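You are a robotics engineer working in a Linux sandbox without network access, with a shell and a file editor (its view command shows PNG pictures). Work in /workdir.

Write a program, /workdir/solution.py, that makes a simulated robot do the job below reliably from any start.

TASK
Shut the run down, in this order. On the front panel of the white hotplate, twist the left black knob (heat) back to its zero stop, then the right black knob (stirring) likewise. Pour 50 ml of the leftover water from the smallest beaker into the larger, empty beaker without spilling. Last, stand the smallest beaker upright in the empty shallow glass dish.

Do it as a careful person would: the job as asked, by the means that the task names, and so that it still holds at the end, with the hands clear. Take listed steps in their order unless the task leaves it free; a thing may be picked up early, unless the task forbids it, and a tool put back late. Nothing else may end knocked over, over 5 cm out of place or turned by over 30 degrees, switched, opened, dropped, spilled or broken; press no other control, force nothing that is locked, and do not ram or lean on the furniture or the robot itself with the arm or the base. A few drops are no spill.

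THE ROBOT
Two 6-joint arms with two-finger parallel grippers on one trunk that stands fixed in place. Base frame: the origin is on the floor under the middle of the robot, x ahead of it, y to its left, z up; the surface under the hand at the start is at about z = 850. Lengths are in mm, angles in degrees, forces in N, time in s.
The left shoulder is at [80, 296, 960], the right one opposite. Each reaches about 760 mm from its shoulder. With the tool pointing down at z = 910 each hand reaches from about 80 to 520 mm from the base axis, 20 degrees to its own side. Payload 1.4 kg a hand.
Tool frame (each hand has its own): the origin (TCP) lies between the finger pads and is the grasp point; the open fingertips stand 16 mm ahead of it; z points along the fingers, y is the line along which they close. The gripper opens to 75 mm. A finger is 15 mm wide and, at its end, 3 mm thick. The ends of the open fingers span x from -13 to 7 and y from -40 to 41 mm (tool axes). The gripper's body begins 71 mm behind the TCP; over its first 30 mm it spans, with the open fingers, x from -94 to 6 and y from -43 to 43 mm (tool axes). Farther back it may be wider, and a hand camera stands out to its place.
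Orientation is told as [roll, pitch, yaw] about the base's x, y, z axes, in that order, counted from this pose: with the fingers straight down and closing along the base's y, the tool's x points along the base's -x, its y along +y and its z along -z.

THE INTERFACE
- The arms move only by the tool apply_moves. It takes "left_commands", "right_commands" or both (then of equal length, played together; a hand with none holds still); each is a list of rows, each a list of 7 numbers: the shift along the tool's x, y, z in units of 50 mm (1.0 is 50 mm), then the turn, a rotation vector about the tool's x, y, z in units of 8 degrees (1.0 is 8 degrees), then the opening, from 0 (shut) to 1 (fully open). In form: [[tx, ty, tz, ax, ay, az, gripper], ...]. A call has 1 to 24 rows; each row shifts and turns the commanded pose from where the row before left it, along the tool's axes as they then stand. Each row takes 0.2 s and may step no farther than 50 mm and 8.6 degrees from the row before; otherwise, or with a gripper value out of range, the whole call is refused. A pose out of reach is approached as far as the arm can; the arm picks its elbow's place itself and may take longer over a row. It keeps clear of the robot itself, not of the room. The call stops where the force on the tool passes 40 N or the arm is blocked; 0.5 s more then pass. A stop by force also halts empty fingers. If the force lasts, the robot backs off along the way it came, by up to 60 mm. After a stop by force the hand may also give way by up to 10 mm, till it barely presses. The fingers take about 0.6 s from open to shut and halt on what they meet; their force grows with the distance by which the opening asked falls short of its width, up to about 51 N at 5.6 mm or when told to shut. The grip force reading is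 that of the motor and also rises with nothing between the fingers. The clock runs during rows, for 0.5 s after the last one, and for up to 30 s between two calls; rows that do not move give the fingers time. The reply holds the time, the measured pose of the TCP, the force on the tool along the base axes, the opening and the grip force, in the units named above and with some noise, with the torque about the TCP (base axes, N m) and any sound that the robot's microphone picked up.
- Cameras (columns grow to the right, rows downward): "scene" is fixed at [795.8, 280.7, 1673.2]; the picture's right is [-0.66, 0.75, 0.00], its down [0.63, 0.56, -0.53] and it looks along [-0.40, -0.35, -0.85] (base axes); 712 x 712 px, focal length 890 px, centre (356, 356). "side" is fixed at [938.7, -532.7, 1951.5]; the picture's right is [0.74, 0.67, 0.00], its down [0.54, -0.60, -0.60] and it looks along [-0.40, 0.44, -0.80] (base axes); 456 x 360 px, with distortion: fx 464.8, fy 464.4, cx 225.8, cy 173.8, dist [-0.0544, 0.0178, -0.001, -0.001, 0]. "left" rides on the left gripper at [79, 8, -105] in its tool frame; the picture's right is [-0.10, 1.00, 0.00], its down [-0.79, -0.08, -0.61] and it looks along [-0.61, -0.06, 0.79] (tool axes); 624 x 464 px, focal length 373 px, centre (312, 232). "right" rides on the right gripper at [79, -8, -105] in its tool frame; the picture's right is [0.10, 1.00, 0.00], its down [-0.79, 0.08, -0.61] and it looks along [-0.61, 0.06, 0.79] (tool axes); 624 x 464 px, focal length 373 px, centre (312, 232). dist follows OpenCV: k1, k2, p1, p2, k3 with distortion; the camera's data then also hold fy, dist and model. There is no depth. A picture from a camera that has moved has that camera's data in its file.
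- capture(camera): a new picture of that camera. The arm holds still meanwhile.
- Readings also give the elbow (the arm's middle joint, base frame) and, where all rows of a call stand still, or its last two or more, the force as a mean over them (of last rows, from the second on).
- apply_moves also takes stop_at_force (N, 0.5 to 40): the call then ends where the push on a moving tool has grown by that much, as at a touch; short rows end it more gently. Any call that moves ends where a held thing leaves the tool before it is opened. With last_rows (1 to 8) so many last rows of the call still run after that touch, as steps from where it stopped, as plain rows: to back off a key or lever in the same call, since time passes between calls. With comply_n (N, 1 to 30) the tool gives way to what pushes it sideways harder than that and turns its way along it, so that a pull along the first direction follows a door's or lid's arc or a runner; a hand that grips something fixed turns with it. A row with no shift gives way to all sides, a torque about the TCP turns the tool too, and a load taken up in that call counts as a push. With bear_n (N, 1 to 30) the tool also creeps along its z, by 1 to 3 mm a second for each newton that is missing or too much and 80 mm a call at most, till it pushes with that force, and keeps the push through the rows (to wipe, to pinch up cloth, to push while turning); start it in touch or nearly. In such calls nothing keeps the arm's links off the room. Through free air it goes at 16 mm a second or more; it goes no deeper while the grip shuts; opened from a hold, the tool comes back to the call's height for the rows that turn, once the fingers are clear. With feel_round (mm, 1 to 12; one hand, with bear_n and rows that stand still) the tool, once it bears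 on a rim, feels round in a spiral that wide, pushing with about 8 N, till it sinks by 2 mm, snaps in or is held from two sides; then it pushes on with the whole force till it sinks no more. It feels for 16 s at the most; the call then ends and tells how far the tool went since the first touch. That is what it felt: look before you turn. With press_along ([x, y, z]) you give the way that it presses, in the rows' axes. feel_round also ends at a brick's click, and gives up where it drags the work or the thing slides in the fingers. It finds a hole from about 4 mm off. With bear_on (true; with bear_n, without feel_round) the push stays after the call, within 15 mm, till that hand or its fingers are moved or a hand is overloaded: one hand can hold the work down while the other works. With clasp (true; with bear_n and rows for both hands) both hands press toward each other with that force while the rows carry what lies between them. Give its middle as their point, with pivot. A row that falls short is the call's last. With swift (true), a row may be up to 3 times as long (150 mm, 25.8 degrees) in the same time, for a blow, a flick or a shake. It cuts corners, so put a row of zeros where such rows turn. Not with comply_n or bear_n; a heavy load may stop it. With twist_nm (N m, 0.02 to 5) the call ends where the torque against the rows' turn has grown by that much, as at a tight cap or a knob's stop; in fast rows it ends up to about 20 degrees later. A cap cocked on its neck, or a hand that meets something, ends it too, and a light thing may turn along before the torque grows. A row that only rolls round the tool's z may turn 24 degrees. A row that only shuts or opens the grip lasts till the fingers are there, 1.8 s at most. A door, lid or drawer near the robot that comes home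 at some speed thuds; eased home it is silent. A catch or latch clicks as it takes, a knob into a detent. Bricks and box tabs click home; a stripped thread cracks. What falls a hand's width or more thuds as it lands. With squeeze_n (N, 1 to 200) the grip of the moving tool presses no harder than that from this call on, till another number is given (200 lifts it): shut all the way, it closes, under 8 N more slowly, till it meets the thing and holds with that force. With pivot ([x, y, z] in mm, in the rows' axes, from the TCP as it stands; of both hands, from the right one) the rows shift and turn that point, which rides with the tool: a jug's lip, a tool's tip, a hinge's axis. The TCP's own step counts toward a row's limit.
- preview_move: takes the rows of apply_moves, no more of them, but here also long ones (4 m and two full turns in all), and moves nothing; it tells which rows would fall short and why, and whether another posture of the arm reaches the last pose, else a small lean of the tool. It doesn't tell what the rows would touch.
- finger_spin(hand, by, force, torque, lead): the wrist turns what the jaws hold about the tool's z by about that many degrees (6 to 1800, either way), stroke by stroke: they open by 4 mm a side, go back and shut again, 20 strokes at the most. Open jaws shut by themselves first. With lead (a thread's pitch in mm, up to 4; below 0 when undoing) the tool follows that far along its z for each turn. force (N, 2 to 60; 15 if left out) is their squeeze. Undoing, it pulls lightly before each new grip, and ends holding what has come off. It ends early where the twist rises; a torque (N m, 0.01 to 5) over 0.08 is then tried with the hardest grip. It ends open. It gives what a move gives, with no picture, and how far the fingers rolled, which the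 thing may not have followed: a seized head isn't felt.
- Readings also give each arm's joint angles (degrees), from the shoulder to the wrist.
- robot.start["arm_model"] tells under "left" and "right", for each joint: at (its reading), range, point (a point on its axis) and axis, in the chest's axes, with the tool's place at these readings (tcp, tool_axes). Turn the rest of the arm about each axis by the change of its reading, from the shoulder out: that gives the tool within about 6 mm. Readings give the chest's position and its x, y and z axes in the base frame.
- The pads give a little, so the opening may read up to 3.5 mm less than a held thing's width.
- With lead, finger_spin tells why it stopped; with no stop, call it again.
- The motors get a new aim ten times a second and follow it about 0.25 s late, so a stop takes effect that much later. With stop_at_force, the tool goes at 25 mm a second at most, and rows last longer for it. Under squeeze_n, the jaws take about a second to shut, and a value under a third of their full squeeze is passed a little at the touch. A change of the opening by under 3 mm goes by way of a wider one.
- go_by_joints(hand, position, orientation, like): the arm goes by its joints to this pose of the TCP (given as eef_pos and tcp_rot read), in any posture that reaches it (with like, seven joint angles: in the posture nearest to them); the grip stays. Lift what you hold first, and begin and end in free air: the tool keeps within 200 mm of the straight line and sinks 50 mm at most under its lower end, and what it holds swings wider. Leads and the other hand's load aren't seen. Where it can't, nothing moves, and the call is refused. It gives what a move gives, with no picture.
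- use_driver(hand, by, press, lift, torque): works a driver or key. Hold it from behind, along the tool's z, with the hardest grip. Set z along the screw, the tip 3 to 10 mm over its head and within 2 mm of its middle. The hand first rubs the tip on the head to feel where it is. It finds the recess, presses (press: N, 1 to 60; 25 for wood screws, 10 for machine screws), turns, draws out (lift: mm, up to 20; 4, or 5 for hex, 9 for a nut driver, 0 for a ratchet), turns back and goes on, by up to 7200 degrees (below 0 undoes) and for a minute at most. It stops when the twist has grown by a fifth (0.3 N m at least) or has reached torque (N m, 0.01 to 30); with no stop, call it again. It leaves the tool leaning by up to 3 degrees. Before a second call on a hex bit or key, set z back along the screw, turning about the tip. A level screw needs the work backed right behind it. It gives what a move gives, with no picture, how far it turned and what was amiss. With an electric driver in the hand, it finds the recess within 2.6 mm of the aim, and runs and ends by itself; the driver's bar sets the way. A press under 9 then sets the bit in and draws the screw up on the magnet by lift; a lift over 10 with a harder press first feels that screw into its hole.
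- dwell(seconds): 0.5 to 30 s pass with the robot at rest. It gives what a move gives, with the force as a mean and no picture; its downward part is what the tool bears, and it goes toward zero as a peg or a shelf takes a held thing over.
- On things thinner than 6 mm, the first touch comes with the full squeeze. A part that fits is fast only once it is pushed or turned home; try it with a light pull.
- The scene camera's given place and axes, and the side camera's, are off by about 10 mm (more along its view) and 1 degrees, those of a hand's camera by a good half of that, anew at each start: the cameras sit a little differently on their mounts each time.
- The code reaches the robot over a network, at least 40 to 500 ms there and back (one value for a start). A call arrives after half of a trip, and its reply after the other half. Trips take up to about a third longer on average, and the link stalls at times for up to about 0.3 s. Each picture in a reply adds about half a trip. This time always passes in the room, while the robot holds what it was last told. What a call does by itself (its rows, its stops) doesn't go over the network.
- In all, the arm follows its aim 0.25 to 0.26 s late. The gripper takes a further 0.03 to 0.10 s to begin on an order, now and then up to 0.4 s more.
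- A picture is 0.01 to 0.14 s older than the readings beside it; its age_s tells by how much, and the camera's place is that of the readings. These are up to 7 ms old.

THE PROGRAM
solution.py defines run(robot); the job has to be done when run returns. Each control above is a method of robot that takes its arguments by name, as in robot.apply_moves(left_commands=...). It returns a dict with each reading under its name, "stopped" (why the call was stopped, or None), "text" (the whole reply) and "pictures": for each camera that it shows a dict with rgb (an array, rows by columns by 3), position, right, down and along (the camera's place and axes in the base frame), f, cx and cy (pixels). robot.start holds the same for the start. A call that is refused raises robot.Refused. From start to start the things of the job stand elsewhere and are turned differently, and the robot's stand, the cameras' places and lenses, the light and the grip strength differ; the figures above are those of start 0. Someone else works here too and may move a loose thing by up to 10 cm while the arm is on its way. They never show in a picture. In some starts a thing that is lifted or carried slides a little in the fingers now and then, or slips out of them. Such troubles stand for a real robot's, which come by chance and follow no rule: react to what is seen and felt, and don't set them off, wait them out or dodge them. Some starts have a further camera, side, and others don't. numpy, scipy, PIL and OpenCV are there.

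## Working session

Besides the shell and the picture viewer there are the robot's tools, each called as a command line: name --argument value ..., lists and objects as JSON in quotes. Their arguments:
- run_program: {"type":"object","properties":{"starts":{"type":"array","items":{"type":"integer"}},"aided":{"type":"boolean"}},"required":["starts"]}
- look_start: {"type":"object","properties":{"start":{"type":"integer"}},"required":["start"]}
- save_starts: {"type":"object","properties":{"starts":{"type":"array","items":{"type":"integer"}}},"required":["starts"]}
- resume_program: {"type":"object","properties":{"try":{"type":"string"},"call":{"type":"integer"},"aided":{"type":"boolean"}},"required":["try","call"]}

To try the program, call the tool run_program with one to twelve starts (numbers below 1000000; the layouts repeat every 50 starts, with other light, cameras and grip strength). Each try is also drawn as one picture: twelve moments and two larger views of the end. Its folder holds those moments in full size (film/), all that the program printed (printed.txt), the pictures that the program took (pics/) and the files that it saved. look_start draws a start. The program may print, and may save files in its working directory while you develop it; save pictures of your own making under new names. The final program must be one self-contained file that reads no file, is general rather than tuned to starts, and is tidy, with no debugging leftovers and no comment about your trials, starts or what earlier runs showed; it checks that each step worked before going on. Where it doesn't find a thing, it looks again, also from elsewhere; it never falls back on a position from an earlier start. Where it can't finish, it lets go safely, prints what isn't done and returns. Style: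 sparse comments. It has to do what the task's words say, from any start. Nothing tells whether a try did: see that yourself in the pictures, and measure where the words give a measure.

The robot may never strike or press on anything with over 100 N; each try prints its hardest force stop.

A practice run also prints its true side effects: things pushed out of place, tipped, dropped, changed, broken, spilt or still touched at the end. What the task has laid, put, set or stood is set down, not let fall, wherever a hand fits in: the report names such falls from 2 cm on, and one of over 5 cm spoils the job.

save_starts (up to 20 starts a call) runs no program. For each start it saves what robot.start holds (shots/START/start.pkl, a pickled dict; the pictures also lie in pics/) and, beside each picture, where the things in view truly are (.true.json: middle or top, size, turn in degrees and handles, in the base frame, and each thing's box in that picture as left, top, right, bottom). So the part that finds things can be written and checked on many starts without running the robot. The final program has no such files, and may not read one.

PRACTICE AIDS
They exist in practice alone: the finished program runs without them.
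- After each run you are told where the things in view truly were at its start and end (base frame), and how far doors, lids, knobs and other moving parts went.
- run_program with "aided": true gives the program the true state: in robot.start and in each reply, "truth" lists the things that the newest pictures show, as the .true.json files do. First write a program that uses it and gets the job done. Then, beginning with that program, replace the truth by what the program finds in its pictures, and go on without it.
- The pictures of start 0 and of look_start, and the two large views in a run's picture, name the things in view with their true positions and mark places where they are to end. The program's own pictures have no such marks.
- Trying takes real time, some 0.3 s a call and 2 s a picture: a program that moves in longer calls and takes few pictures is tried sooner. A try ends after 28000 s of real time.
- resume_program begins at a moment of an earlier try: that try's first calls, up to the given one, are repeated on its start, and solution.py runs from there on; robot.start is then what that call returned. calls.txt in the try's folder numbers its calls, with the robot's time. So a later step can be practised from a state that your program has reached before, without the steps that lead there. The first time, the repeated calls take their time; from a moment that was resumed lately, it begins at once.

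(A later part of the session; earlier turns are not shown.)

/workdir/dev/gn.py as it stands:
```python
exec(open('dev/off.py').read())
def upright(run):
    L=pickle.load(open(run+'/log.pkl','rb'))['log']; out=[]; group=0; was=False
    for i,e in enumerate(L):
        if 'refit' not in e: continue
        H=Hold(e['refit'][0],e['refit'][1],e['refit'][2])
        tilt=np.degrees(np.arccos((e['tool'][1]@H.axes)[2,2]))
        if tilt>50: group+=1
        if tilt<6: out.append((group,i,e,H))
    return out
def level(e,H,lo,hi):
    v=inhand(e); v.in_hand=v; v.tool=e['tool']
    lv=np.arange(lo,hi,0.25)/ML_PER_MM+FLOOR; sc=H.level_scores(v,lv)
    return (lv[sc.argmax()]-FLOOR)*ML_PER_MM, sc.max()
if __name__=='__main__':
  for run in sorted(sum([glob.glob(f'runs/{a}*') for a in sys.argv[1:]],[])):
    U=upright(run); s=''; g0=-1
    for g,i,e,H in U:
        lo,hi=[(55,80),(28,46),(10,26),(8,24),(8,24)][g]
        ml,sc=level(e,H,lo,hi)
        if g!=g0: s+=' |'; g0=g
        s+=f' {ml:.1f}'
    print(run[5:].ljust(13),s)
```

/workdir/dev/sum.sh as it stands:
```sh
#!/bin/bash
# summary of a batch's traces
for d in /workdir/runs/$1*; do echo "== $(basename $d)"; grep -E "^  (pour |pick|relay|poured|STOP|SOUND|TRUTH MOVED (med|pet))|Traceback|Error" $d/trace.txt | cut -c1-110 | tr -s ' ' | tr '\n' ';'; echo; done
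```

run_program --starts '[216,217,218,221,222,223,224,225,227,228]' --aided true

```text
start 216: the program ran to its end; ended at 267 s after 133 calls; force stops 0; side effects: none; picture: runs/024_start216/film.png
truly, at the start (base frame, mm): heat knob middle [664.0, 138.0, 922.0], turned to 90.0 degrees (shut 0.0, open 280.0); stirring speed knob middle [664.0, 92.0, 922.0], turned to 90.0 degrees (shut 0.0, open 280.0); small beaker middle [543.0, -57.0, 886.0], turned 89.0 degrees; medium beaker middle [471.0, -155.0, 898.0], turned 32.0 degrees; petri dish middle [548.0, 53.0, 857.0], turned -104.0 degrees; purge tube connector middle [732.0, 115.0, 1019.0], turned -90.0 degrees; hotplate stirrer middle [758.0, 115.0, 1051.0], turned -90.0 degrees; paper strip middle [798.0, -368.0, 850.0], its own corners [[768.0, -96.0, 850.0], [769.0, -640.0, 850.0], [827.0, -640.0, 850.0], [826.0, -96.0, 850.0]], 100% lying open; purge tube middle [765.0, 162.0, 1036.0]; cell stand middle [800.0, 118.0, 953.0], turned -90.0 degrees; vent tube connector middle [798.0, 152.0, 1004.0], turned -90.0 degrees; glass cell middle [811.0, 108.0, 988.0], turned -90.0 degrees; vent tube middle [802.0, 198.0, 1028.0]; cell cap middle [798.0, 115.0, 1024.0], turned -90.0 degrees
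truly, at the end (base frame, mm): heat knob middle [664.0, 138.0, 922.0], turned to 0.1 degrees (shut 0.0, open 280.0); stirring speed knob middle [664.0, 92.0, 922.0], turned to 0.1 degrees (shut 0.0, open 280.0); small beaker middle [546.0, 56.0, 890.0], turned 153.0 degrees; medium beaker middle [471.0, -155.0, 898.0], turned 32.0 degrees; petri dish middle [548.0, 53.0, 857.0], turned -104.0 degrees; red crocodile clip middle [621.0, -521.0, 855.0], turned 0.0 degrees; purge tube connector middle [732.0, 115.0, 1019.0], turned -90.0 degrees
truly, parts that move: heat knob turns from 0 (shut) to 280 (open) degrees: 90 at the start, -0 to 90 on the way, 0.1 at the end; stirring speed knob turns from 0 (shut) to 280 (open) degrees: 90 at the start, -0 to 90 on the way, 0.1 at the end; boss head clamp slides from -40 (shut) to 60 (open) mm: -20 at the start, -20 to -20 on the way, -20 at the end; clamp thumb screw turns from 0 (shut) to 180 (open) degrees: 0 at the start, 0 to 0 on the way, 0 at the end
Done, with about 48 ml poured.

start 217: the program ran to its end; ended at 224 s after 133 calls; force stops 0; side effects: none; picture: runs/024_start217/film.png
truly, at the start (base frame, mm): heat knob middle [614.0, 188.0, 922.0], turned to 90.0 degrees (shut 0.0, open 280.0); stirring speed knob middle [614.0, 142.0, 922.0], turned to 90.0 degrees (shut 0.0, open 280.0); small beaker middle [522.0, -1.0, 886.0], turned 90.0 degrees; medium beaker middle [484.0, -94.0, 898.0], turned -58.0 degrees; petri dish middle [418.0, 83.0, 857.0], turned -146.0 degrees; red crocodile clip middle [571.0, -471.0, 855.0], turned 0.0 degrees; purge tube connector middle [682.0, 165.0, 1019.0], turned -90.0 degrees; hotplate stirrer middle [708.0, 165.0, 1051.0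], turned -90.0 degrees; paper strip middle [748.0, -318.0, 850.0], its own corners [[718.0, -46.0, 850.0], [719.0, -590.0, 850.0], [777.0, -590.0, 850.0], [776.0, -46.0, 850.0]], 100% lying open; purge tube middle [715.0, 212.0, 1036.0]; cell stand middle [750.0, 168.0, 953.0], turned -90.0 degrees; vent tube connector middle [748.0, 202.0, 1004.0], turned -90.0 degrees; vent tube middle [752.0, 248.0, 1028.0]; glass cell middle [761.0, 158.0, 988.0], turned -90.0 degrees; cell cap middle [748.0, 165.0, 1024.0], turned -90.0 degrees; rinse beaker middle [802.0, 300.0, 895.0], turned -108.0 degrees
truly, at the end (base frame, mm): heat knob middle [614.0, 188.0, 922.0], turned to -0.0 degrees (shut 0.0, open 280.0); stirring speed knob middle [614.0, 142.0, 922.0], turned to -0.0 degrees (shut 0.0, open 280.0); small beaker middle [417.0, 86.0, 890.0], turned 147.0 degrees; medium beaker middle [484.0, -94.0, 898.0], turned -58.0 degrees; petri dish middle [418.0, 83.0, 857.0], turned -146.0 degrees; red crocodile clip middle [571.0, -471.0, 855.0], turned 0.0 degrees; purge tube connector middle [682.0, 165.0, 1019.0], turned -90.0 degrees; purge tube middle [715.0, 212.0, 1036.0]; vent tube connector middle [748.0, 202.0, 1004.0], turned -90.0 degrees; cell cap middle [748.0, 165.0, 1024.0], turned -90.0 degrees; hotplate stirrer middle [708.0, 165.0, 1051.0], turned -90.0 degrees; vent tube middle [752.0, 248.0, 1028.0]; glass cell middle [761.0, 158.0, 988.0], turned -90.0 degrees
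truly, parts that move: heat knob turns from 0 (shut) to 280 (open) degrees: 90 at the start, -0 to 90 on the way, -0 at the end; stirring speed knob turns from 0 (shut) to 280 (open) degrees: 90 at the start, -0 to 90 on the way, -0 at the end; boss head clamp slides from -40 (shut) to 60 (open) mm: -20 at the start, -20 to -20 on the way, -20 at the end; clamp thumb screw turns from 0 (shut) to 180 (open) degrees: 0 at the start, 0 to 0 on the way, 0 at the end
Done, with about 49 ml poured.

start 218: the program ran to its end; ended at 268 s after 140 calls; force stops 0; side effects: none; picture: runs/024_start218/film.png
truly, at the start (base frame, mm): heat knob middle [664.0, 188.0, 922.0], turned to 90.0 degrees (shut 0.0, open 280.0); stirring speed knob middle [664.0, 142.0, 922.0], turned to 90.0 degrees (shut 0.0, open 280.0); small beaker middle [570.0, 131.0, 886.0], turned 37.0 degrees; medium beaker middle [472.0, -91.0, 898.0], turned -1.0 degrees; petri dish middle [420.0, 50.0, 857.0], turned 142.0 degrees; purge tube connector middle [732.0, 165.0, 1019.0], turned -90.0 degrees; hotplate stirrer middle [758.0, 165.0, 1051.0], turned -90.0 degrees; paper strip middle [798.0, -318.0, 850.0], its own corners [[768.0, -46.0, 850.0], [769.0, -590.0, 850.0], [827.0, -590.0, 850.0], [826.0, -46.0, 850.0]], 100% lying open; purge tube middle [765.0, 212.0, 1036.0]; cell stand middle [800.0, 168.0, 953.0], turned -90.0 degrees; glass cell middle [811.0, 158.0, 988.0], turned -90.0 degrees; cell cap middle [798.0, 165.0, 1024.0], turned -90.0 degrees
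truly, at the end (base frame, mm): heat knob middle [664.0, 188.0, 922.0], turned to 0.0 degrees (shut 0.0, open 280.0); stirring speed knob middle [664.0, 142.0, 922.0], turned to -0.0 degrees (shut 0.0, open 280.0); small beaker middle [423.0, 50.0, 890.0], turned 20.0 degrees; medium beaker middle [472.0, -91.0, 898.0], turned -1.0 degrees; petri dish middle [420.0, 50.0, 857.0], turned 142.0 degrees; red crocodile clip middle [621.0, -471.0, 855.0], turned 0.0 degrees; purge tube connector middle [732.0, 165.0, 1019.0], turned -90.0 degrees; purge tube middle [765.0, 212.0, 1036.0]
truly, parts that move: heat knob turns from 0 (shut) to 280 (open) degrees: 90 at the start, -0 to 90 on the way, 0 at the end; stirring speed knob turns from 0 (shut) to 280 (open) degrees: 90 at the start, -0 to 90 on the way, -0 at the end; boss head clamp slides from -40 (shut) to 60 (open) mm: -20 at the start, -20 to -20 on the way, -20 at the end; clamp thumb screw turns from 0 (shut) to 180 (open) degrees: 0 at the start, 0 to 0 on the way, 0 at the end
Done, with about 50 ml poured.

start 221: the program ran to its end; ended at 260 s after 166 calls; force stops 0; side effects: none; picture: runs/024_start221/film.png
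truly, at the start (base frame, mm): heat knob middle [664.0, 138.0, 922.0], turned to 90.0 degrees (shut 0.0, open 280.0); stirring speed knob middle [664.0, 92.0, 922.0], turned to 90.0 degrees (shut 0.0, open 280.0); small beaker middle [511.0, -22.0, 886.0], turned -14.0 degrees; medium beaker middle [556.0, -265.0, 898.0], turned -138.0 degrees; petri dish middle [382.0, -46.0, 857.0], turned 168.0 degrees; red crocodile clip middle [621.0, -521.0, 855.0], turned 0.0 degrees; purge tube connector middle [732.0, 115.0, 1019.0], turned -90.0 degrees; hotplate stirrer middle [758.0, 115.0, 1051.0], turned -90.0 degrees; paper strip middle [798.0, -368.0, 850.0], its own corners [[768.0, -96.0, 850.0], [769.0, -640.0, 850.0], [827.0, -640.0, 850.0], [826.0, -96.0, 850.0]], 100% lying open; purge tube middle [765.0, 162.0, 1036.0]; cell stand middle [800.0, 118.0, 953.0], turned -90.0 degrees; glass cell middle [811.0, 108.0, 988.0], turned -90.0 degrees; vent tube middle [802.0, 198.0, 1028.0]; cell cap middle [798.0, 115.0, 1024.0], turned -90.0 degrees
truly, at the end (base frame, mm): heat knob middle [664.0, 138.0, 922.0], turned to 0.0 degrees (shut 0.0, open 280.0); stirring speed knob middle [664.0, 92.0, 922.0], turned to -0.0 degrees (shut 0.0, open 280.0); small beaker middle [377.0, -47.0, 890.0], turned -47.0 degrees; medium beaker middle [556.0, -265.0, 898.0], turned -138.0 degrees; petri dish middle [383.0, -45.0, 857.0], turned 167.0 degrees; purge tube connector middle [732.0, 115.0, 1019.0], turned -90.0 degrees; purge tube middle [765.0, 162.0, 1036.0]
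truly, parts that move: heat knob turns from 0 (shut) to 280 (open) degrees: 90 at the start, -0 to 90 on the way, 0 at the end; stirring speed knob turns from 0 (shut) to 280 (open) degrees: 90 at the start, -0 to 90 on the way, -0 at the end; boss head clamp slides from -40 (shut) to 60 (open) mm: -20 at the start, -20 to -20 on the way, -20 at the end; clamp thumb screw turns from 0 (shut) to 180 (open) degrees: 0 at the start, 0 to 0 on the way, 0 at the end
Done, with about 49 ml poured.

start 222: the program ran to its end; ended at 228 s after 136 calls; force stops 0; side effects: none; picture: runs/024_start222/film.png
truly, at the start (base frame, mm): heat knob middle [664.0, 188.0, 922.0], turned to 90.0 degrees (shut 0.0, open 280.0); stirring speed knob middle [664.0, 142.0, 922.0], turned to 90.0 degrees (shut 0.0, open 280.0); small beaker middle [579.0, -85.0, 886.0], turned 42.0 degrees; medium beaker middle [524.0, -194.0, 898.0], turned 71.0 degrees; petri dish middle [411.0, -31.0, 857.0], turned 1.0 degrees; red crocodile clip middle [621.0, -471.0, 855.0], turned 0.0 degrees; purge tube connector middle [732.0, 165.0, 1019.0], turned -90.0 degrees; hotplate stirrer middle [758.0, 165.0, 1051.0], turned -90.0 degrees; paper strip middle [798.0, -318.0, 850.0], its own corners [[768.0, -46.0, 850.0], [769.0, -590.0, 850.0], [827.0, -590.0, 850.0], [826.0, -46.0, 850.0]], 100% lying open; purge tube middle [765.0, 212.0, 1036.0]; cell stand middle [800.0, 168.0, 953.0], turned -90.0 degrees; vent tube middle [802.0, 248.0, 1028.0]; glass cell middle [811.0, 158.0, 988.0], turned -90.0 degrees; cell cap middle [798.0, 165.0, 1024.0], turned -90.0 degrees
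truly, at the end (base frame, mm): heat knob middle [664.0, 188.0, 922.0], turned to 0.0 degrees (shut 0.0, open 280.0); stirring speed knob middle [664.0, 142.0, 922.0], turned to -0.0 degrees (shut 0.0, open 280.0); small beaker middle [408.0, -35.0, 890.0], turned 113.0 degrees; medium beaker middle [524.0, -194.0, 898.0], turned 71.0 degrees; petri dish middle [411.0, -31.0, 857.0], turned 1.0 degrees; purge tube connector middle [732.0, 165.0, 1019.0], turned -90.0 degrees; purge tube middle [765.0, 212.0, 1036.0]
truly, parts that move: heat knob turns from 0 (shut) to 280 (open) degrees: 90 at the start, -0 to 90 on the way, 0 at the end; stirring speed knob turns from 0 (shut) to 280 (open) degrees: 90 at the start, -0 to 90 on the way, -0 at the end; boss head clamp slides from -40 (shut) to 60 (open) mm: -20 at the start, -20 to -20 on the way, -20 at the end; clamp thumb screw turns from 0 (shut) to 180 (open) degrees: 0 at the start, 0 to 0 on the way, 0 at the end
Done, with about 50 ml poured.

start 223: the program ran to its end; ended at 240 s after 140 calls; force stops 0; side effects: none; picture: runs/024_start223/film.png
truly, at the start (base frame, mm): heat knob middle [664.0, 138.0, 922.0], turned to 90.0 degrees (shut 0.0, open 280.0); stirring speed knob middle [664.0, 92.0, 922.0], turned to 90.0 degrees (shut 0.0, open 280.0); small beaker middle [488.0, -153.0, 886.0], turned 110.0 degrees; medium beaker middle [536.0, -287.0, 898.0], turned -67.0 degrees; petri dish middle [427.0, 33.0, 857.0], turned -119.0 degrees; purge tube connector middle [732.0, 115.0, 1019.0], turned -90.0 degrees; hotplate stirrer middle [758.0, 115.0, 1051.0], turned -90.0 degrees; paper strip middle [798.0, -368.0, 850.0], its own corners [[768.0, -96.0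, 850.0], [769.0, -640.0, 850.0], [827.0, -640.0, 850.0], [826.0, -96.0, 850.0]], 100% lying open; purge tube middle [765.0, 162.0, 1036.0]; cell stand middle [800.0, 118.0, 953.0], turned -90.0 degrees; glass cell middle [811.0, 108.0, 988.0], turned -90.0 degrees; vent tube middle [802.0, 198.0, 1028.0]; cell cap middle [798.0, 115.0, 1024.0], turned -90.0 degrees
truly, at the end (base frame, mm): heat knob middle [664.0, 138.0, 922.0], turned to 0.2 degrees (shut 0.0, open 280.0); stirring speed knob middle [664.0, 92.0, 922.0], turned to 0.1 degrees (shut 0.0, open 280.0); small beaker middle [425.0, 30.0, 890.0], turned 133.0 degrees; medium beaker middle [536.0, -287.0, 898.0], turned -67.0 degrees; petri dish middle [427.0, 33.0, 857.0], turned -119.0 degrees; purge tube connector middle [732.0, 115.0, 1019.0], turned -90.0 degrees
truly, parts that move: heat knob turns from 0 (shut) to 280 (open) degrees: 90 at the start, -0 to 90 on the way, 0.2 at the end; stirring speed knob turns from 0 (shut) to 280 (open) degrees: 90 at the start, -0 to 90 on the way, 0.1 at the end; boss head clamp slides from -40 (shut) to 60 (open) mm: -20 at the start, -20 to -20 on the way, -20 at the end; clamp thumb screw turns from 0 (shut) to 180 (open) degrees: 0 at the start, 0 to 0 on the way, 0 at the end
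Done, with about 49 ml poured.

start 224: the program ran to its end; ended at 323 s after 161 calls; force stops 0; side effects: none; picture: runs/024_start224/film.png
truly, at the start (base frame, mm): heat knob middle [714.0, 188.0, 922.0], turned to 90.0 degrees (shut 0.0, open 280.0); stirring speed knob middle [714.0, 142.0, 922.0], turned to 90.0 degrees (shut 0.0, open 280.0); small beaker middle [594.0, -46.0, 886.0], turned -63.0 degrees; medium beaker middle [584.0, -215.0, 898.0], turned 34.0 degrees; petri dish middle [579.0, 93.0, 857.0], turned -121.0 degrees; red crocodile clip middle [671.0, -471.0, 855.0], turned 0.0 degrees; purge tube connector middle [782.0, 165.0, 1019.0], turned -90.0 degrees; hotplate stirrer middle [808.0, 165.0, 1051.0], turned -90.0 degrees
truly, at the end (base frame, mm): heat knob middle [714.0, 188.0, 922.0], turned to 0.0 degrees (shut 0.0, open 280.0); stirring speed knob middle [714.0, 142.0, 922.0], turned to 0.1 degrees (shut 0.0, open 280.0); small beaker middle [581.0, 93.0, 890.0], turned -51.0 degrees; medium beaker middle [584.0, -215.0, 898.0], turned 34.0 degrees; petri dish middle [581.0, 94.0, 857.0], turned -121.0 degrees; red crocodile clip middle [671.0, -471.0, 855.0], turned 0.0 degrees
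truly, parts that move: heat knob turns from 0 (shut) to 280 (open) degrees: 90 at the start, -0 to 90 on the way, 0 at the end; stirring speed knob turns from 0 (shut) to 280 (open) degrees: 90 at the start, -0 to 90 on the way, 0.1 at the end; boss head clamp slides from -40 (shut) to 60 (open) mm: -20 at the start, -20 to -20 on the way, -20 at the end; clamp thumb screw turns from 0 (shut) to 180 (open) degrees: 0 at the start, 0 to 0 on the way, 0 at the end
Done, with about 49 ml poured.

start 225: the program ran to its end; ended at 239 s after 140 calls; force stops 0; side effects: none; picture: runs/024_start225/film.png
truly, at the start (base frame, mm): heat knob middle [614.0, 188.0, 922.0], turned to 90.0 degrees (shut 0.0, open 280.0); stirring speed knob middle [614.0, 142.0, 922.0], turned to 90.0 degrees (shut 0.0, open 280.0); small beaker middle [469.0, -56.0, 886.0], turned -161.0 degrees; medium beaker middle [431.0, -196.0, 898.0], turned -150.0 degrees; petri dish middle [368.0, 91.0, 857.0], turned 159.0 degrees; red crocodile clip middle [571.0, -471.0, 855.0], turned 0.0 degrees; purge tube connector middle [682.0, 165.0, 1019.0], turned -90.0 degrees; hotplate stirrer middle [708.0, 165.0, 1051.0], turned -90.0 degrees; paper strip middle [748.0, -318.0, 850.0], its own corners [[718.0, -46.0, 850.0], [719.0, -590.0, 850.0], [777.0, -590.0, 850.0], [776.0, -46.0, 850.0]], 100% lying open; purge tube middle [715.0, 212.0, 1036.0]; cell stand middle [750.0, 168.0, 953.0], turned -90.0 degrees; glass cell middle [761.0, 158.0, 988.0], turned -90.0 degrees; cell cap middle [748.0, 165.0, 1024.0], turned -90.0 degrees; rinse beaker middle [802.0, 300.0, 895.0], turned -108.0 degrees; red lead middle [645.0, -662.0, 852.0]
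truly, at the end (base frame, mm): heat knob middle [614.0, 188.0, 922.0], turned to 0.0 degrees (shut 0.0, open 280.0); stirring speed knob middle [614.0, 142.0, 922.0], turned to -0.0 degrees (shut 0.0, open 280.0); small beaker middle [372.0, 95.0, 890.0], turned -106.0 degrees; medium beaker middle [431.0, -196.0, 898.0], turned -150.0 degrees; petri dish middle [370.0, 94.0, 857.0], turned 159.0 degrees; red crocodile clip middle [571.0, -471.0, 855.0], turned 0.0 degrees; purge tube connector middle [682.0, 165.0, 1019.0], turned -90.0 degrees; purge tube middle [715.0, 212.0, 1036.0]
truly, parts that move: heat knob turns from 0 (shut) to 280 (open) degrees: 90 at the start, -0 to 90 on the way, 0 at the end; stirring speed knob turns from 0 (shut) to 280 (open) degrees: 90 at the start, -0 to 90 on the way, -0 at the end; boss head clamp slides from -40 (shut) to 60 (open) mm: -20 at the start, -20 to -20 on the way, -20 at the end; clamp thumb screw turns from 0 (shut) to 180 (open) degrees: 0 at the start, 0 to 0 on the way, 0 at the end
Done, with about 50 ml poured.

start 227: the program ran to its end; ended at 402 s after 207 calls; force stops 0; side effects: none; picture: runs/024_start227/film.png
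truly, at the start (base frame, mm): heat knob middle [714.0, 238.0, 922.0], turned to 90.0 degrees (shut 0.0, open 280.0); stirring speed knob middle [714.0, 192.0, 922.0], turned to 90.0 degrees (shut 0.0, open 280.0); small beaker middle [631.0, 107.0, 886.0], turned 18.0 degrees; medium beaker middle [638.0, -50.0, 898.0], turned -110.0 degrees; petri dish middle [440.0, 116.0, 857.0], turned -116.0 degrees; purge tube connector middle [782.0, 215.0, 1019.0], turned -90.0 degrees; hotplate stirrer middle [808.0, 215.0, 1051.0], turned -90.0 degrees; purge tube middle [815.0, 262.0, 1036.0]
truly, at the end (base frame, mm): heat knob middle [714.0, 238.0, 922.0], turned to 0.0 degrees (shut 0.0, open 280.0); stirring speed knob middle [714.0, 192.0, 922.0], turned to -0.0 degrees (shut 0.0, open 280.0); small beaker middle [438.0, 113.0, 890.0], turned 20.0 degrees; medium beaker middle [638.0, -50.0, 898.0], turned -110.0 degrees; petri dish middle [440.0, 116.0, 857.0], turned -116.0 degrees; red crocodile clip middle [671.0, -421.0, 855.0], turned 0.0 degrees
truly, parts that move: heat knob turns from 0 (shut) to 280 (open) degrees: 90 at the start, -0 to 90 on the way, 0 at the end; stirring speed knob turns from 0 (shut) to 280 (open) degrees: 90 at the start, -0 to 90 on the way, -0 at the end; boss head clamp slides from -40 (shut) to 60 (open) mm: -20 at the start, -20 to -20 on the way, -20 at the end; clamp thumb screw turns from 0 (shut) to 180 (open) degrees: 0 at the start, 0 to 0 on the way, 0 at the end
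Done, with about 49 ml poured.

start 228: the program ran to its end; ended at 242 s after 144 calls; force stops 0; side effects: none; picture: runs/024_start228/film.png
truly, at the start (base frame, mm): heat knob middle [664.0, 138.0, 922.0], turned to 90.0 degrees (shut 0.0, open 280.0); stirring speed knob middle [664.0, 92.0, 922.0], turned to 90.0 degrees (shut 0.0, open 280.0); small beaker middle [573.0, 80.0, 886.0], turned 39.0 degrees; medium beaker middle [513.0, -280.0, 898.0], turned 77.0 degrees; petri dish middle [461.0, -33.0, 857.0], turned 30.0 degrees; red crocodile clip middle [621.0, -521.0, 855.0], turned 0.0 degrees; purge tube connector middle [732.0, 115.0, 1019.0], turned -90.0 degrees; hotplate stirrer middle [758.0, 115.0, 1051.0], turned -90.0 degrees; purge tube middle [765.0, 162.0, 1036.0]; cell stand middle [800.0, 118.0, 953.0], turned -90.0 degrees; vent tube middle [802.0, 198.0, 1028.0]; glass cell middle [811.0, 108.0, 988.0], turned -90.0 degrees; cell cap middle [798.0, 115.0, 1024.0], turned -90.0 degrees
truly, at the end (base frame, mm): heat knob middle [664.0, 138.0, 922.0], turned to 0.0 degrees (shut 0.0, open 280.0); stirring speed knob middle [664.0, 92.0, 922.0], turned to 0.0 degrees (shut 0.0, open 280.0); small beaker middle [460.0, -35.0, 890.0], turned 61.0 degrees; medium beaker middle [513.0, -280.0, 898.0], turned 77.0 degrees; petri dish middle [461.0, -33.0, 857.0], turned 30.0 degrees; purge tube connector middle [732.0, 115.0, 1019.0], turned -90.0 degrees; red crocodile clip middle [621.0, -521.0, 855.0], turned 0.0 degrees
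truly, parts that move: heat knob turns from 0 (shut) to 280 (open) degrees: 90 at the start, -0 to 90 on the way, 0 at the end; stirring speed knob turns from 0 (shut) to 280 (open) degrees: 90 at the start, -0 to 90 on the way, 0 at the end; boss head clamp slides from -40 (shut) to 60 (open) mm: -20 at the start, -20 to -20 on the way, -20 at the end; clamp thumb screw turns from 0 (shut) to 180 (open) degrees: 0 at the start, 0 to 0 on the way, 0 at the end
Done, with about 52 ml poured.
```

```bash
cd /workdir; bash dev/sum.sh 024; python dev/gn.py 024
```

```text
== 024_start216
 pick 115.88 right Hold(41.0,0,[ 6. 0. -40.]) -28.61; pour right 39.12 45; poured 30.54 1.22; poured 48.26 0.31;
== 024_start217
 pick 120.38 left Hold(41.0,0,[ 6. 0. -40.]) -88.10; pour left -12.76 55; poured 26.94 -0.24; poured 49.40 -0.69;
== 024_start218
 pick 131.65 left Hold(41.0,0,[ 6. 0. -40.]) -18.67; pour left -23.58 55; poured 33.62 3.41; poured 49.87 3.56;
== 024_start221
 pick 131.35 right Hold(41.0,0,[ 6. 0. -40.]) 72.72; pour right 24.49 45; poured 29.11 0.48; poured 49.15 0.18;
== 024_start222
 pick 121.83 right Hold(47.0,0,[ 6. 0. -40.]) -32.05; pour right 43.08 45; poured 30.51 1.34; poured 50.17 1.50;
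== 024_start223
 pick 136.15 right Hold(41.0,0,[ 6. 0. -40.]) 18.61; pour right 21.36 45; poured 29.32 0.97; poured 48.80 0.51;
== 024_start224
 pick 132.98 right Hold(41.0,0,[ 6. 0. -40.]) 25.28; pour right 38.93 45; poured 30.12 1.09; poured 48.76 0.33;
== 024_start225
 pick 133.15 right Hold(41.0,0,[ 6. 0. -40.]) 4.67; pour right 34.81 45; poured 28.16 0.12; poured 49.73 -0.03;
== 024_start227
 pick 40.53 left Hold(47.0,0,[ 6. 0. -40.]) -22.67; relay 63.15 [615. 100.] -34.82; pick 98.92 right Hold(32.0,0,[ 6. 0. -47.]) 35.11; pour right 33.50 70; poured 23.94 -2.14; poured 49.04 -2.73;
== 024_start228
 pick 126.07 right Hold(36.0,0,[ 6. 0. -40.]) 11.48; pour right 12.84 45; poured 30.53 1.81; poured 51.51 2.75;
024_start216   | 67.0 67.2 67.2 | 36.8 | 19.0 19.0 18.2
024_start217   | 67.2 67.8 67.5 | 41.0 | 18.2 19.0 18.8
024_start218   | 69.5 68.5 67.8 | 34.5 | 18.5 21.8 20.8
024_start221   | 67.2 68.2 67.5 | 38.8 | 18.5 19.5 19.8
024_start222   | 66.8 67.0 67.2 | 36.5 | 17.0 16.0 16.2
024_start223   | 67.2 67.5 67.2 | 38.2 | 18.8 19.2 19.2
024_start224   | 67.5 67.5 67.0 | 37.0 | 18.5 19.2 18.0
024_start225   | 66.8 67.2 67.5 | 39.2 | 18.0 20.2 17.8
024_start227   | 67.0 67.0 68.2 69.0 68.2 | 44.8 | 19.8 18.0 19.5
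024_start228   | 74.8 67.8 67.5 | 37.2 | 16.2 17.5 17.5
```

```bash
cd /workdir && grep -v "watch\|scene" runs/023_start206/trace.txt | sed -n '/pick/,$p' | cut -c1-170 | head -75
```

```text
  pick 134.15 right Hold(41.0,0,[  6.   0. -40.]) 26.88
      c99 t176.2 left rows 7 p [ 318.3  221.  1066.9] qerr [ 0.1  0.4  0.2 -0.5  0.1  0.1] bias [ 0.2  0.1 -0.4  0.3  0.2  0. ] way [-1 -1  1 -1 -1 -1] F [ 0.6 -1.5  1.7]
      c100 t179.1 right rows 10 p [ 419.4 -143.8  971.2] qerr [-0.1  0.1 -0.6  0.4 -0.1 -0.1] bias [ 0.2  0.1  0.2 -0.4  0.1  0.2] way [ 1  1 -1 -1  1  1] F [-4.1 -2.2 -0
      c102 t181.0 right rows 4 p [ 445.7 -102.6  949.4] qerr [-0.1  0.  -0.4  0.7  0.2 -0.4] bias [ 0.2  0.1 -0.1 -0.3  0.1  0.1] way [ 1  1 -1 -1 -1  1] F [-7.  -3.4 -1.
[38] c103 t181 look right sure True score 81 jump [ 0.9 -1.1  0.4] [-0.1  0.  -0.2] tcp [ 446.9 -104.1  949.6]
  track larger beaker [ 588.5 -175.5] c 0.38 seen 1.00 err [-5.5 -2.5] 
  track small beaker [525.  -64.5] c 0.56 seen 1.00 err [-5.  -0.5] TARGET
  track dish [452.   69.5] c 0.38 seen 0.76 err [-7.  -2.5] 
      c105 t184.4 right rows 9 p [469.7 -92.  891.5] qerr [-0.1  0.3  0.2 -0.6 -0.2  0.1] bias [ 0.1  0.1 -0.2 -0.   0.1 -0. ] way [ 1  1  1 -1  1 -1] F [ 0.8 -0.3  2.4] 
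[40] c106 t184 look right sure True score 44 jump [ 0.7 -0.2 -0.2] [ 0.1  0.  -0. ] tcp [470.4 -92.3 891.3]
  track larger beaker [ 591.  -177.5] c 0.36 seen 0.56 err [-3.  -4.5] 
  track small beaker [526. -65.] c 0.46 seen 1.00 err [-4. -1.] TARGET
  track dish [453.   66.5] c 0.35 seen 0.63 err [-6.  -5.5] 
      c108 t187.7 right rows 8 p [521.7 -67.4 891. ] qerr [ 0.  -0.1  0.3 -0.  -0.   0.1] bias [ 0.1  0.2 -0.2 -0.2  0.1 -0. ] way [-1  1 -1  1 -1 -1] F [-6.8 -3.4 -1.1] 
[42] c109 t188 look right sure True score 40 jump [-0.1  1.1  0.5] [ 0.  0. -0.] tcp [521.7 -66.4 891.5]
  track larger beaker [ 588.5 -179. ] c 0.43 seen 0.40 err [-5.5 -6. ] 
  track small beaker [525.5 -65.5] c 0.44 seen 1.00 err [-4.5 -1.5] TARGET
  track dish [456.5  70. ] c 0.31 seen 0.37 err [-2.5 -2. ] 
      c110 t190.2 right rows 6 p [522.  -66.1 892. ] qerr [-0.  -0.1  0.3  0.  -0.1  0.1] bias [ 0.1  0.2 -0.1 -0.3  0.   0. ] way [-1  1 -1  1 -1 -1] F [-2.5 -2.   0.8] 
  closed 52.40
      c111 t192.6 right rows 8 p [523.9 -66.6 932.8] qerr [ 0.2 -0.1  0.2  0.2  0.2  0.3] bias [ 0.1  0.2 -0.1 -0.3  0.   0. ] way [-1 -1 -1  1 -1 -1] F [ 5.3  1.9 -3.1] 
[43] c112 t193 look right sure True score 80 jump [-0.8  0.8 -1.7] [-0.2  0.2  0.2] tcp [522.8 -65.4 930.5]
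  hold Hold(40.8,0,[  4.4   1.  -41.7]) 0.44 centre [526.3 -62.5 924.3] tilt 0.30 err [-4.7 -0.5  0.3] true tilt 0
  track larger beaker [ 581. -178.] c 0.47 seen 0.42 err [-13.  -5.] 
  track dish [458.   73.5] c 0.22 seen 0.37 err [-1.   1.5] 
  pour right 53.29 45
      c114 t198.6 right rows 11 p [ 471.2 -201.7  969.8] qerr [ 0.   0.1  0.2  0.  -0.  -0. ] bias [ 0.1  0.1  0.  -0.2  0.1  0.1] way [-1  1 -1  1 -1 -1] F [-5.5 -0.3 -3
      c116 t201.5 right rows 9 p [ 520.3 -304.3 1008.2] qerr [-0.2  0.2  0.4 -0.1 -0.5  0. ] bias [ 0.1  0.2  0.1 -0.2  0.1  0.1] way [-1  1 -1  1 -1 -1] F [-6.8  3.2 -3.
      c118 t203.6 right rows 5 p [ 557.  -321.2 1013.5] qerr [-0.2  0.4 -0.1  0.4 -0.3 -0.5] bias [ 0.   0.2  0.2 -0.2 -0.1  0.1] way [-1  1 -1  1 -1 -1] F [-9.3  3.7 -5.
[47] c120 t206 look right sure True score 58 jump [0.4 1.7 1.2] [ 0.6 -0.2 -0.1] tcp [ 557.7 -319.6 1016.4]
  refit Hold(40.8,0,[  7.4   2.  -40.2]) 0.03 Hold(36.8,1,[  4.9   4.  -39.5]) 0.10
  refit Hold(40.8,0,[  7.4   2.  -40.2]) 0.03 Hold(39.8,-6,[  3.9   1.  -63. ]) 0.41
  hold Hold(39.8,-6,[  3.9   1.  -63. ]) 0.41 centre [ 556.9 -314.3  989.1] tilt 5.87 err [-5.1  1.7 -0.9] true tilt 5
Starting the step over: the beaker has slid in the fingers.
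  taker 47.75 right Hold(41.0,0,[  6.   0. -40.])
  relay 71.64 [ 565. -325.] -2.82
      c122 t222.2 right rows 10 p [ 560.5 -323.3  973.1] qerr [ 0.1 -0.6  0.4 -0.3  0.5  0.2] bias [-0.   0.4  0.2 -0.  -0.2 -0. ] way [ 1 -1  1 -1  1  1] F [ 6.  -0.7  0
      c124 t224.7 right rows 7 p [ 561.1 -325.5  955.2] qerr [ 0.1  0.3 -0.1  0.1  0.3  0. ] bias [ 0.   0.2  0.4 -0.1 -0.   0. ] way [ 1  1  1 -1  1  1] F [-4.  -0.1 -2.
[50] c125 t225 look right sure True score 73 jump [ 0.2 -1.4 -0.7] [ 0.  -0.1 -0.1] tcp [ 561.4 -327.2  954.6]
  hold Hold(39.8,-6,[  2.4   1.  -62.4]) 0.50 centre [ 564.  -326.2  927.8] tilt 0.43 err [-4.  -1.2 -0.2] true tilt 0
  track larger beaker [ 583.5 -175.5] c 0.25 seen 0.41 err [-10.5  -2.5] 
      c127 t227.1 right rows 3 p [ 562.5 -325.8  953.5] qerr [ 0.1  0.2 -0.2  0.3  0.2 -0.2] bias [ 0.1  0.3  0.3 -0.1  0.1  0.1] way [ 1  1 -1  1  1  1] F [-6.2 -1.1 -1.
      c128 t230.4 right rows 13 p [ 562.9 -325.6  912.8] qerr [-0.   0.2  0.2 -0.3  0.1  0.1] bias [0.1 0.4 0.2 0.  0.2 0. ] way [ 1  1  1 -1  1 -1] F [ 0.1 -1.   1.8] w 
  down [0.4 0.3 0.4] [ 0.1 -1.   1.8]
      c129 t232.0 right rows 3 p [ 565.6 -326.1  915.4] qerr [-0.   0.2  0.2  0.6 -0.1  0.1] bias [0.1 0.4 0.2 0.  0.2 0. ] way [ 1  1  1 -1  1 -1] F [ 0.7 -0.9  1.4] w 7
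      c130 t234.1 right rows 7 p [ 509.  -324.5  929.4] qerr [ 0.  -0.7 -0.  -0.4 -0.2  0.3] bias [0.1 0.4 0.2 0.  0.2 0. ] way [ 1 -1  1  1  1  1] F [ 7.3 -0.7  0.6] w 7
      c131 t236.2 right rows 7 p [ 485.4 -323.1  973.2] qerr [ 0.  -0.4  0.1 -0.3 -0.3 -0.1] bias [ 0.1  0.1  0.2 -0.1  0.1  0.1] way [ 1 -1 -1  1  1  1] F [-1.3  0.  -3.
[52] c132 t236 look right sure True score 101 jump [-0.1 -0.3 -0.7] [-0.1 -0.1  0.1] tcp [ 485.3 -323.2  972.7]
  track larger beaker [ 590.5 -174.5] c 0.44 seen 0.91 err [-3.5 -1.5] 
  track small beaker [ 565.9 -326.2] c 0.52 seen 1.00 err [-3.1 -2.2] TARGET
  taker 47.75 right Hold(41.0,0,[  6.   0. -40.])
  pick 134.15 right Hold(41.0,0,[  6.   0. -40.]) -2.96
      c134 t245.7 right rows 4 p [ 479.5 -322.2  950. ] qerr [ 0.1  0.   0.1 -0.2  0.1  0.2] bias [ 0.1 -0.   0.3 -0.2 -0.   0.1] way [-1  1  1 -1 -1  1] F [-0.3  0.2  2.
[54] c135 t246 look right sure True score 98 jump [0.4 0.4 0.5] [ 0.1 -0.1  0.1] tcp [ 479.9 -321.5  950.6]
  track larger beaker [ 589.5 -175.5] c 0.38 seen 1.00 err [-4.5 -2.5] 
  track small beaker [ 565.4 -325.7] c 0.52 seen 1.00 err [-3.6 -1.7] TARGET
      c137 t249.1 right rows 9 p [ 503.5 -321.9  891.2] qerr [-0.2  0.3  0.  -0.4 -0.4 -0.2] bias [ 0.1 -0.   0.3 -0.3  0.   0.2] way [ 1  1  1 -1  1  1] F [ 0.2 -0.4  1.
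[56] c138 t249 look right sure True score 55 jump [ 0.5 -0.8  0.4] [ 0.1 -0.  -0.2] tcp [ 504.  -323.4  891.6]
  track larger beaker [ 592.5 -173.5] c 0.36 seen 0.42 err [-1.5 -0.5] 
  track small beaker [ 565.4 -326.2] c 0.52 seen 1.00 err [-3.6 -2.2] TARGET
      c140 t252.3 right rows 8 p [ 557.9 -325.9  890.4] qerr [ 0.   0.4 -0.5  0.2  0.1  0.2] bias [ 0.1  0.1  0.3 -0.5 -0.1  0.1] way [-1  1 -1  1 -1 -1] F [-4.7  0.3  0.
[58] c141 t252 look right sure True score 45 jump [ 0.4  1.3 -0.1] [ 0.  -0.   0.1] tcp [ 558.3 -324.3  890.4]
  track larger beaker [ 588.5 -174. ] c 0.38 seen 0.36 err [-5.5 -1. ] 
  track small beaker [ 565.4 -326.2] c 0.50 seen 1.00 err [-3.6 -2.2] TARGET
      c142 t255.0 right rows 6 p [ 559.2 -323.5  890.9] qerr [ 0.   0.2  0.  -0.3  0.4  0.2] bias [ 0.1  0.2  0.1 -0.4 -0.1  0.1] way [-1  1 -1  1 -1 -1] F [-2.2  0.2  0.
  closed 52.40
      c143 t257.3 right rows 8 p [ 560.4 -323.6  929.7] qerr [ 0.  -0.3  0.2  0.2  0.1  0.1] bias [ 0.1  0.2  0.1 -0.4 -0.1  0.1] way [-1 -1 -1  1 -1 -1] F [ 0.5  1.  -3.
[59] c144 t257 look right sure True score 80 jump [-0.7  0.5 -1.2] [-0.1  0.2  0. ] tcp [ 559.6 -323.   927.9]
  hold Hold(41.1,0,[  7.3   0.  -40.6]) 0.53 centre [ 566.9 -323.3  922.8] tilt 0.25 err [-3.1 -2.3 -0.2] true tilt 1
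  track larger beaker [ 581.5 -178. ] c 0.34 seen 0.47 err [-12.5  -5. ] 
  pour right 53.29 45
      c146 t262.8 right rows 10 p [ 555.9 -323.4  985. ] qerr [-0.1  0.5  0.2 -0.3 -0.2  0.3] bias [ 0.1  0.1  0.2 -0.3 -0.1  0.2] way [-1  1 -1  1 -1 -1] F [-5.2  2.2 -3
      c148 t265.4 right rows 7 p [ 554.3 -322.7 1011.9] qerr [-0.1  0.4 -0.3  0.5 -0.1 -0.6] bias [ 0.   0.3  0.3 -0.4 -0.2  0.3] way [-1  1 -1  1 -1 -1] F [-5.6  2.2 -4.
[62] c150 t268 look right sure True score 73 jump [-0.4  0.3  1.1] [ 0.1 -0.1 -0. ] tcp [ 553.9 -322.5 1013.4]
  hold Hold(41.1,0,[  7.8   0.  -40.6]) 0.43 centre [ 558.6 -316.2 1008.4] tilt 0.45 err [-4.4  0.8  0.4] true tilt 1
```

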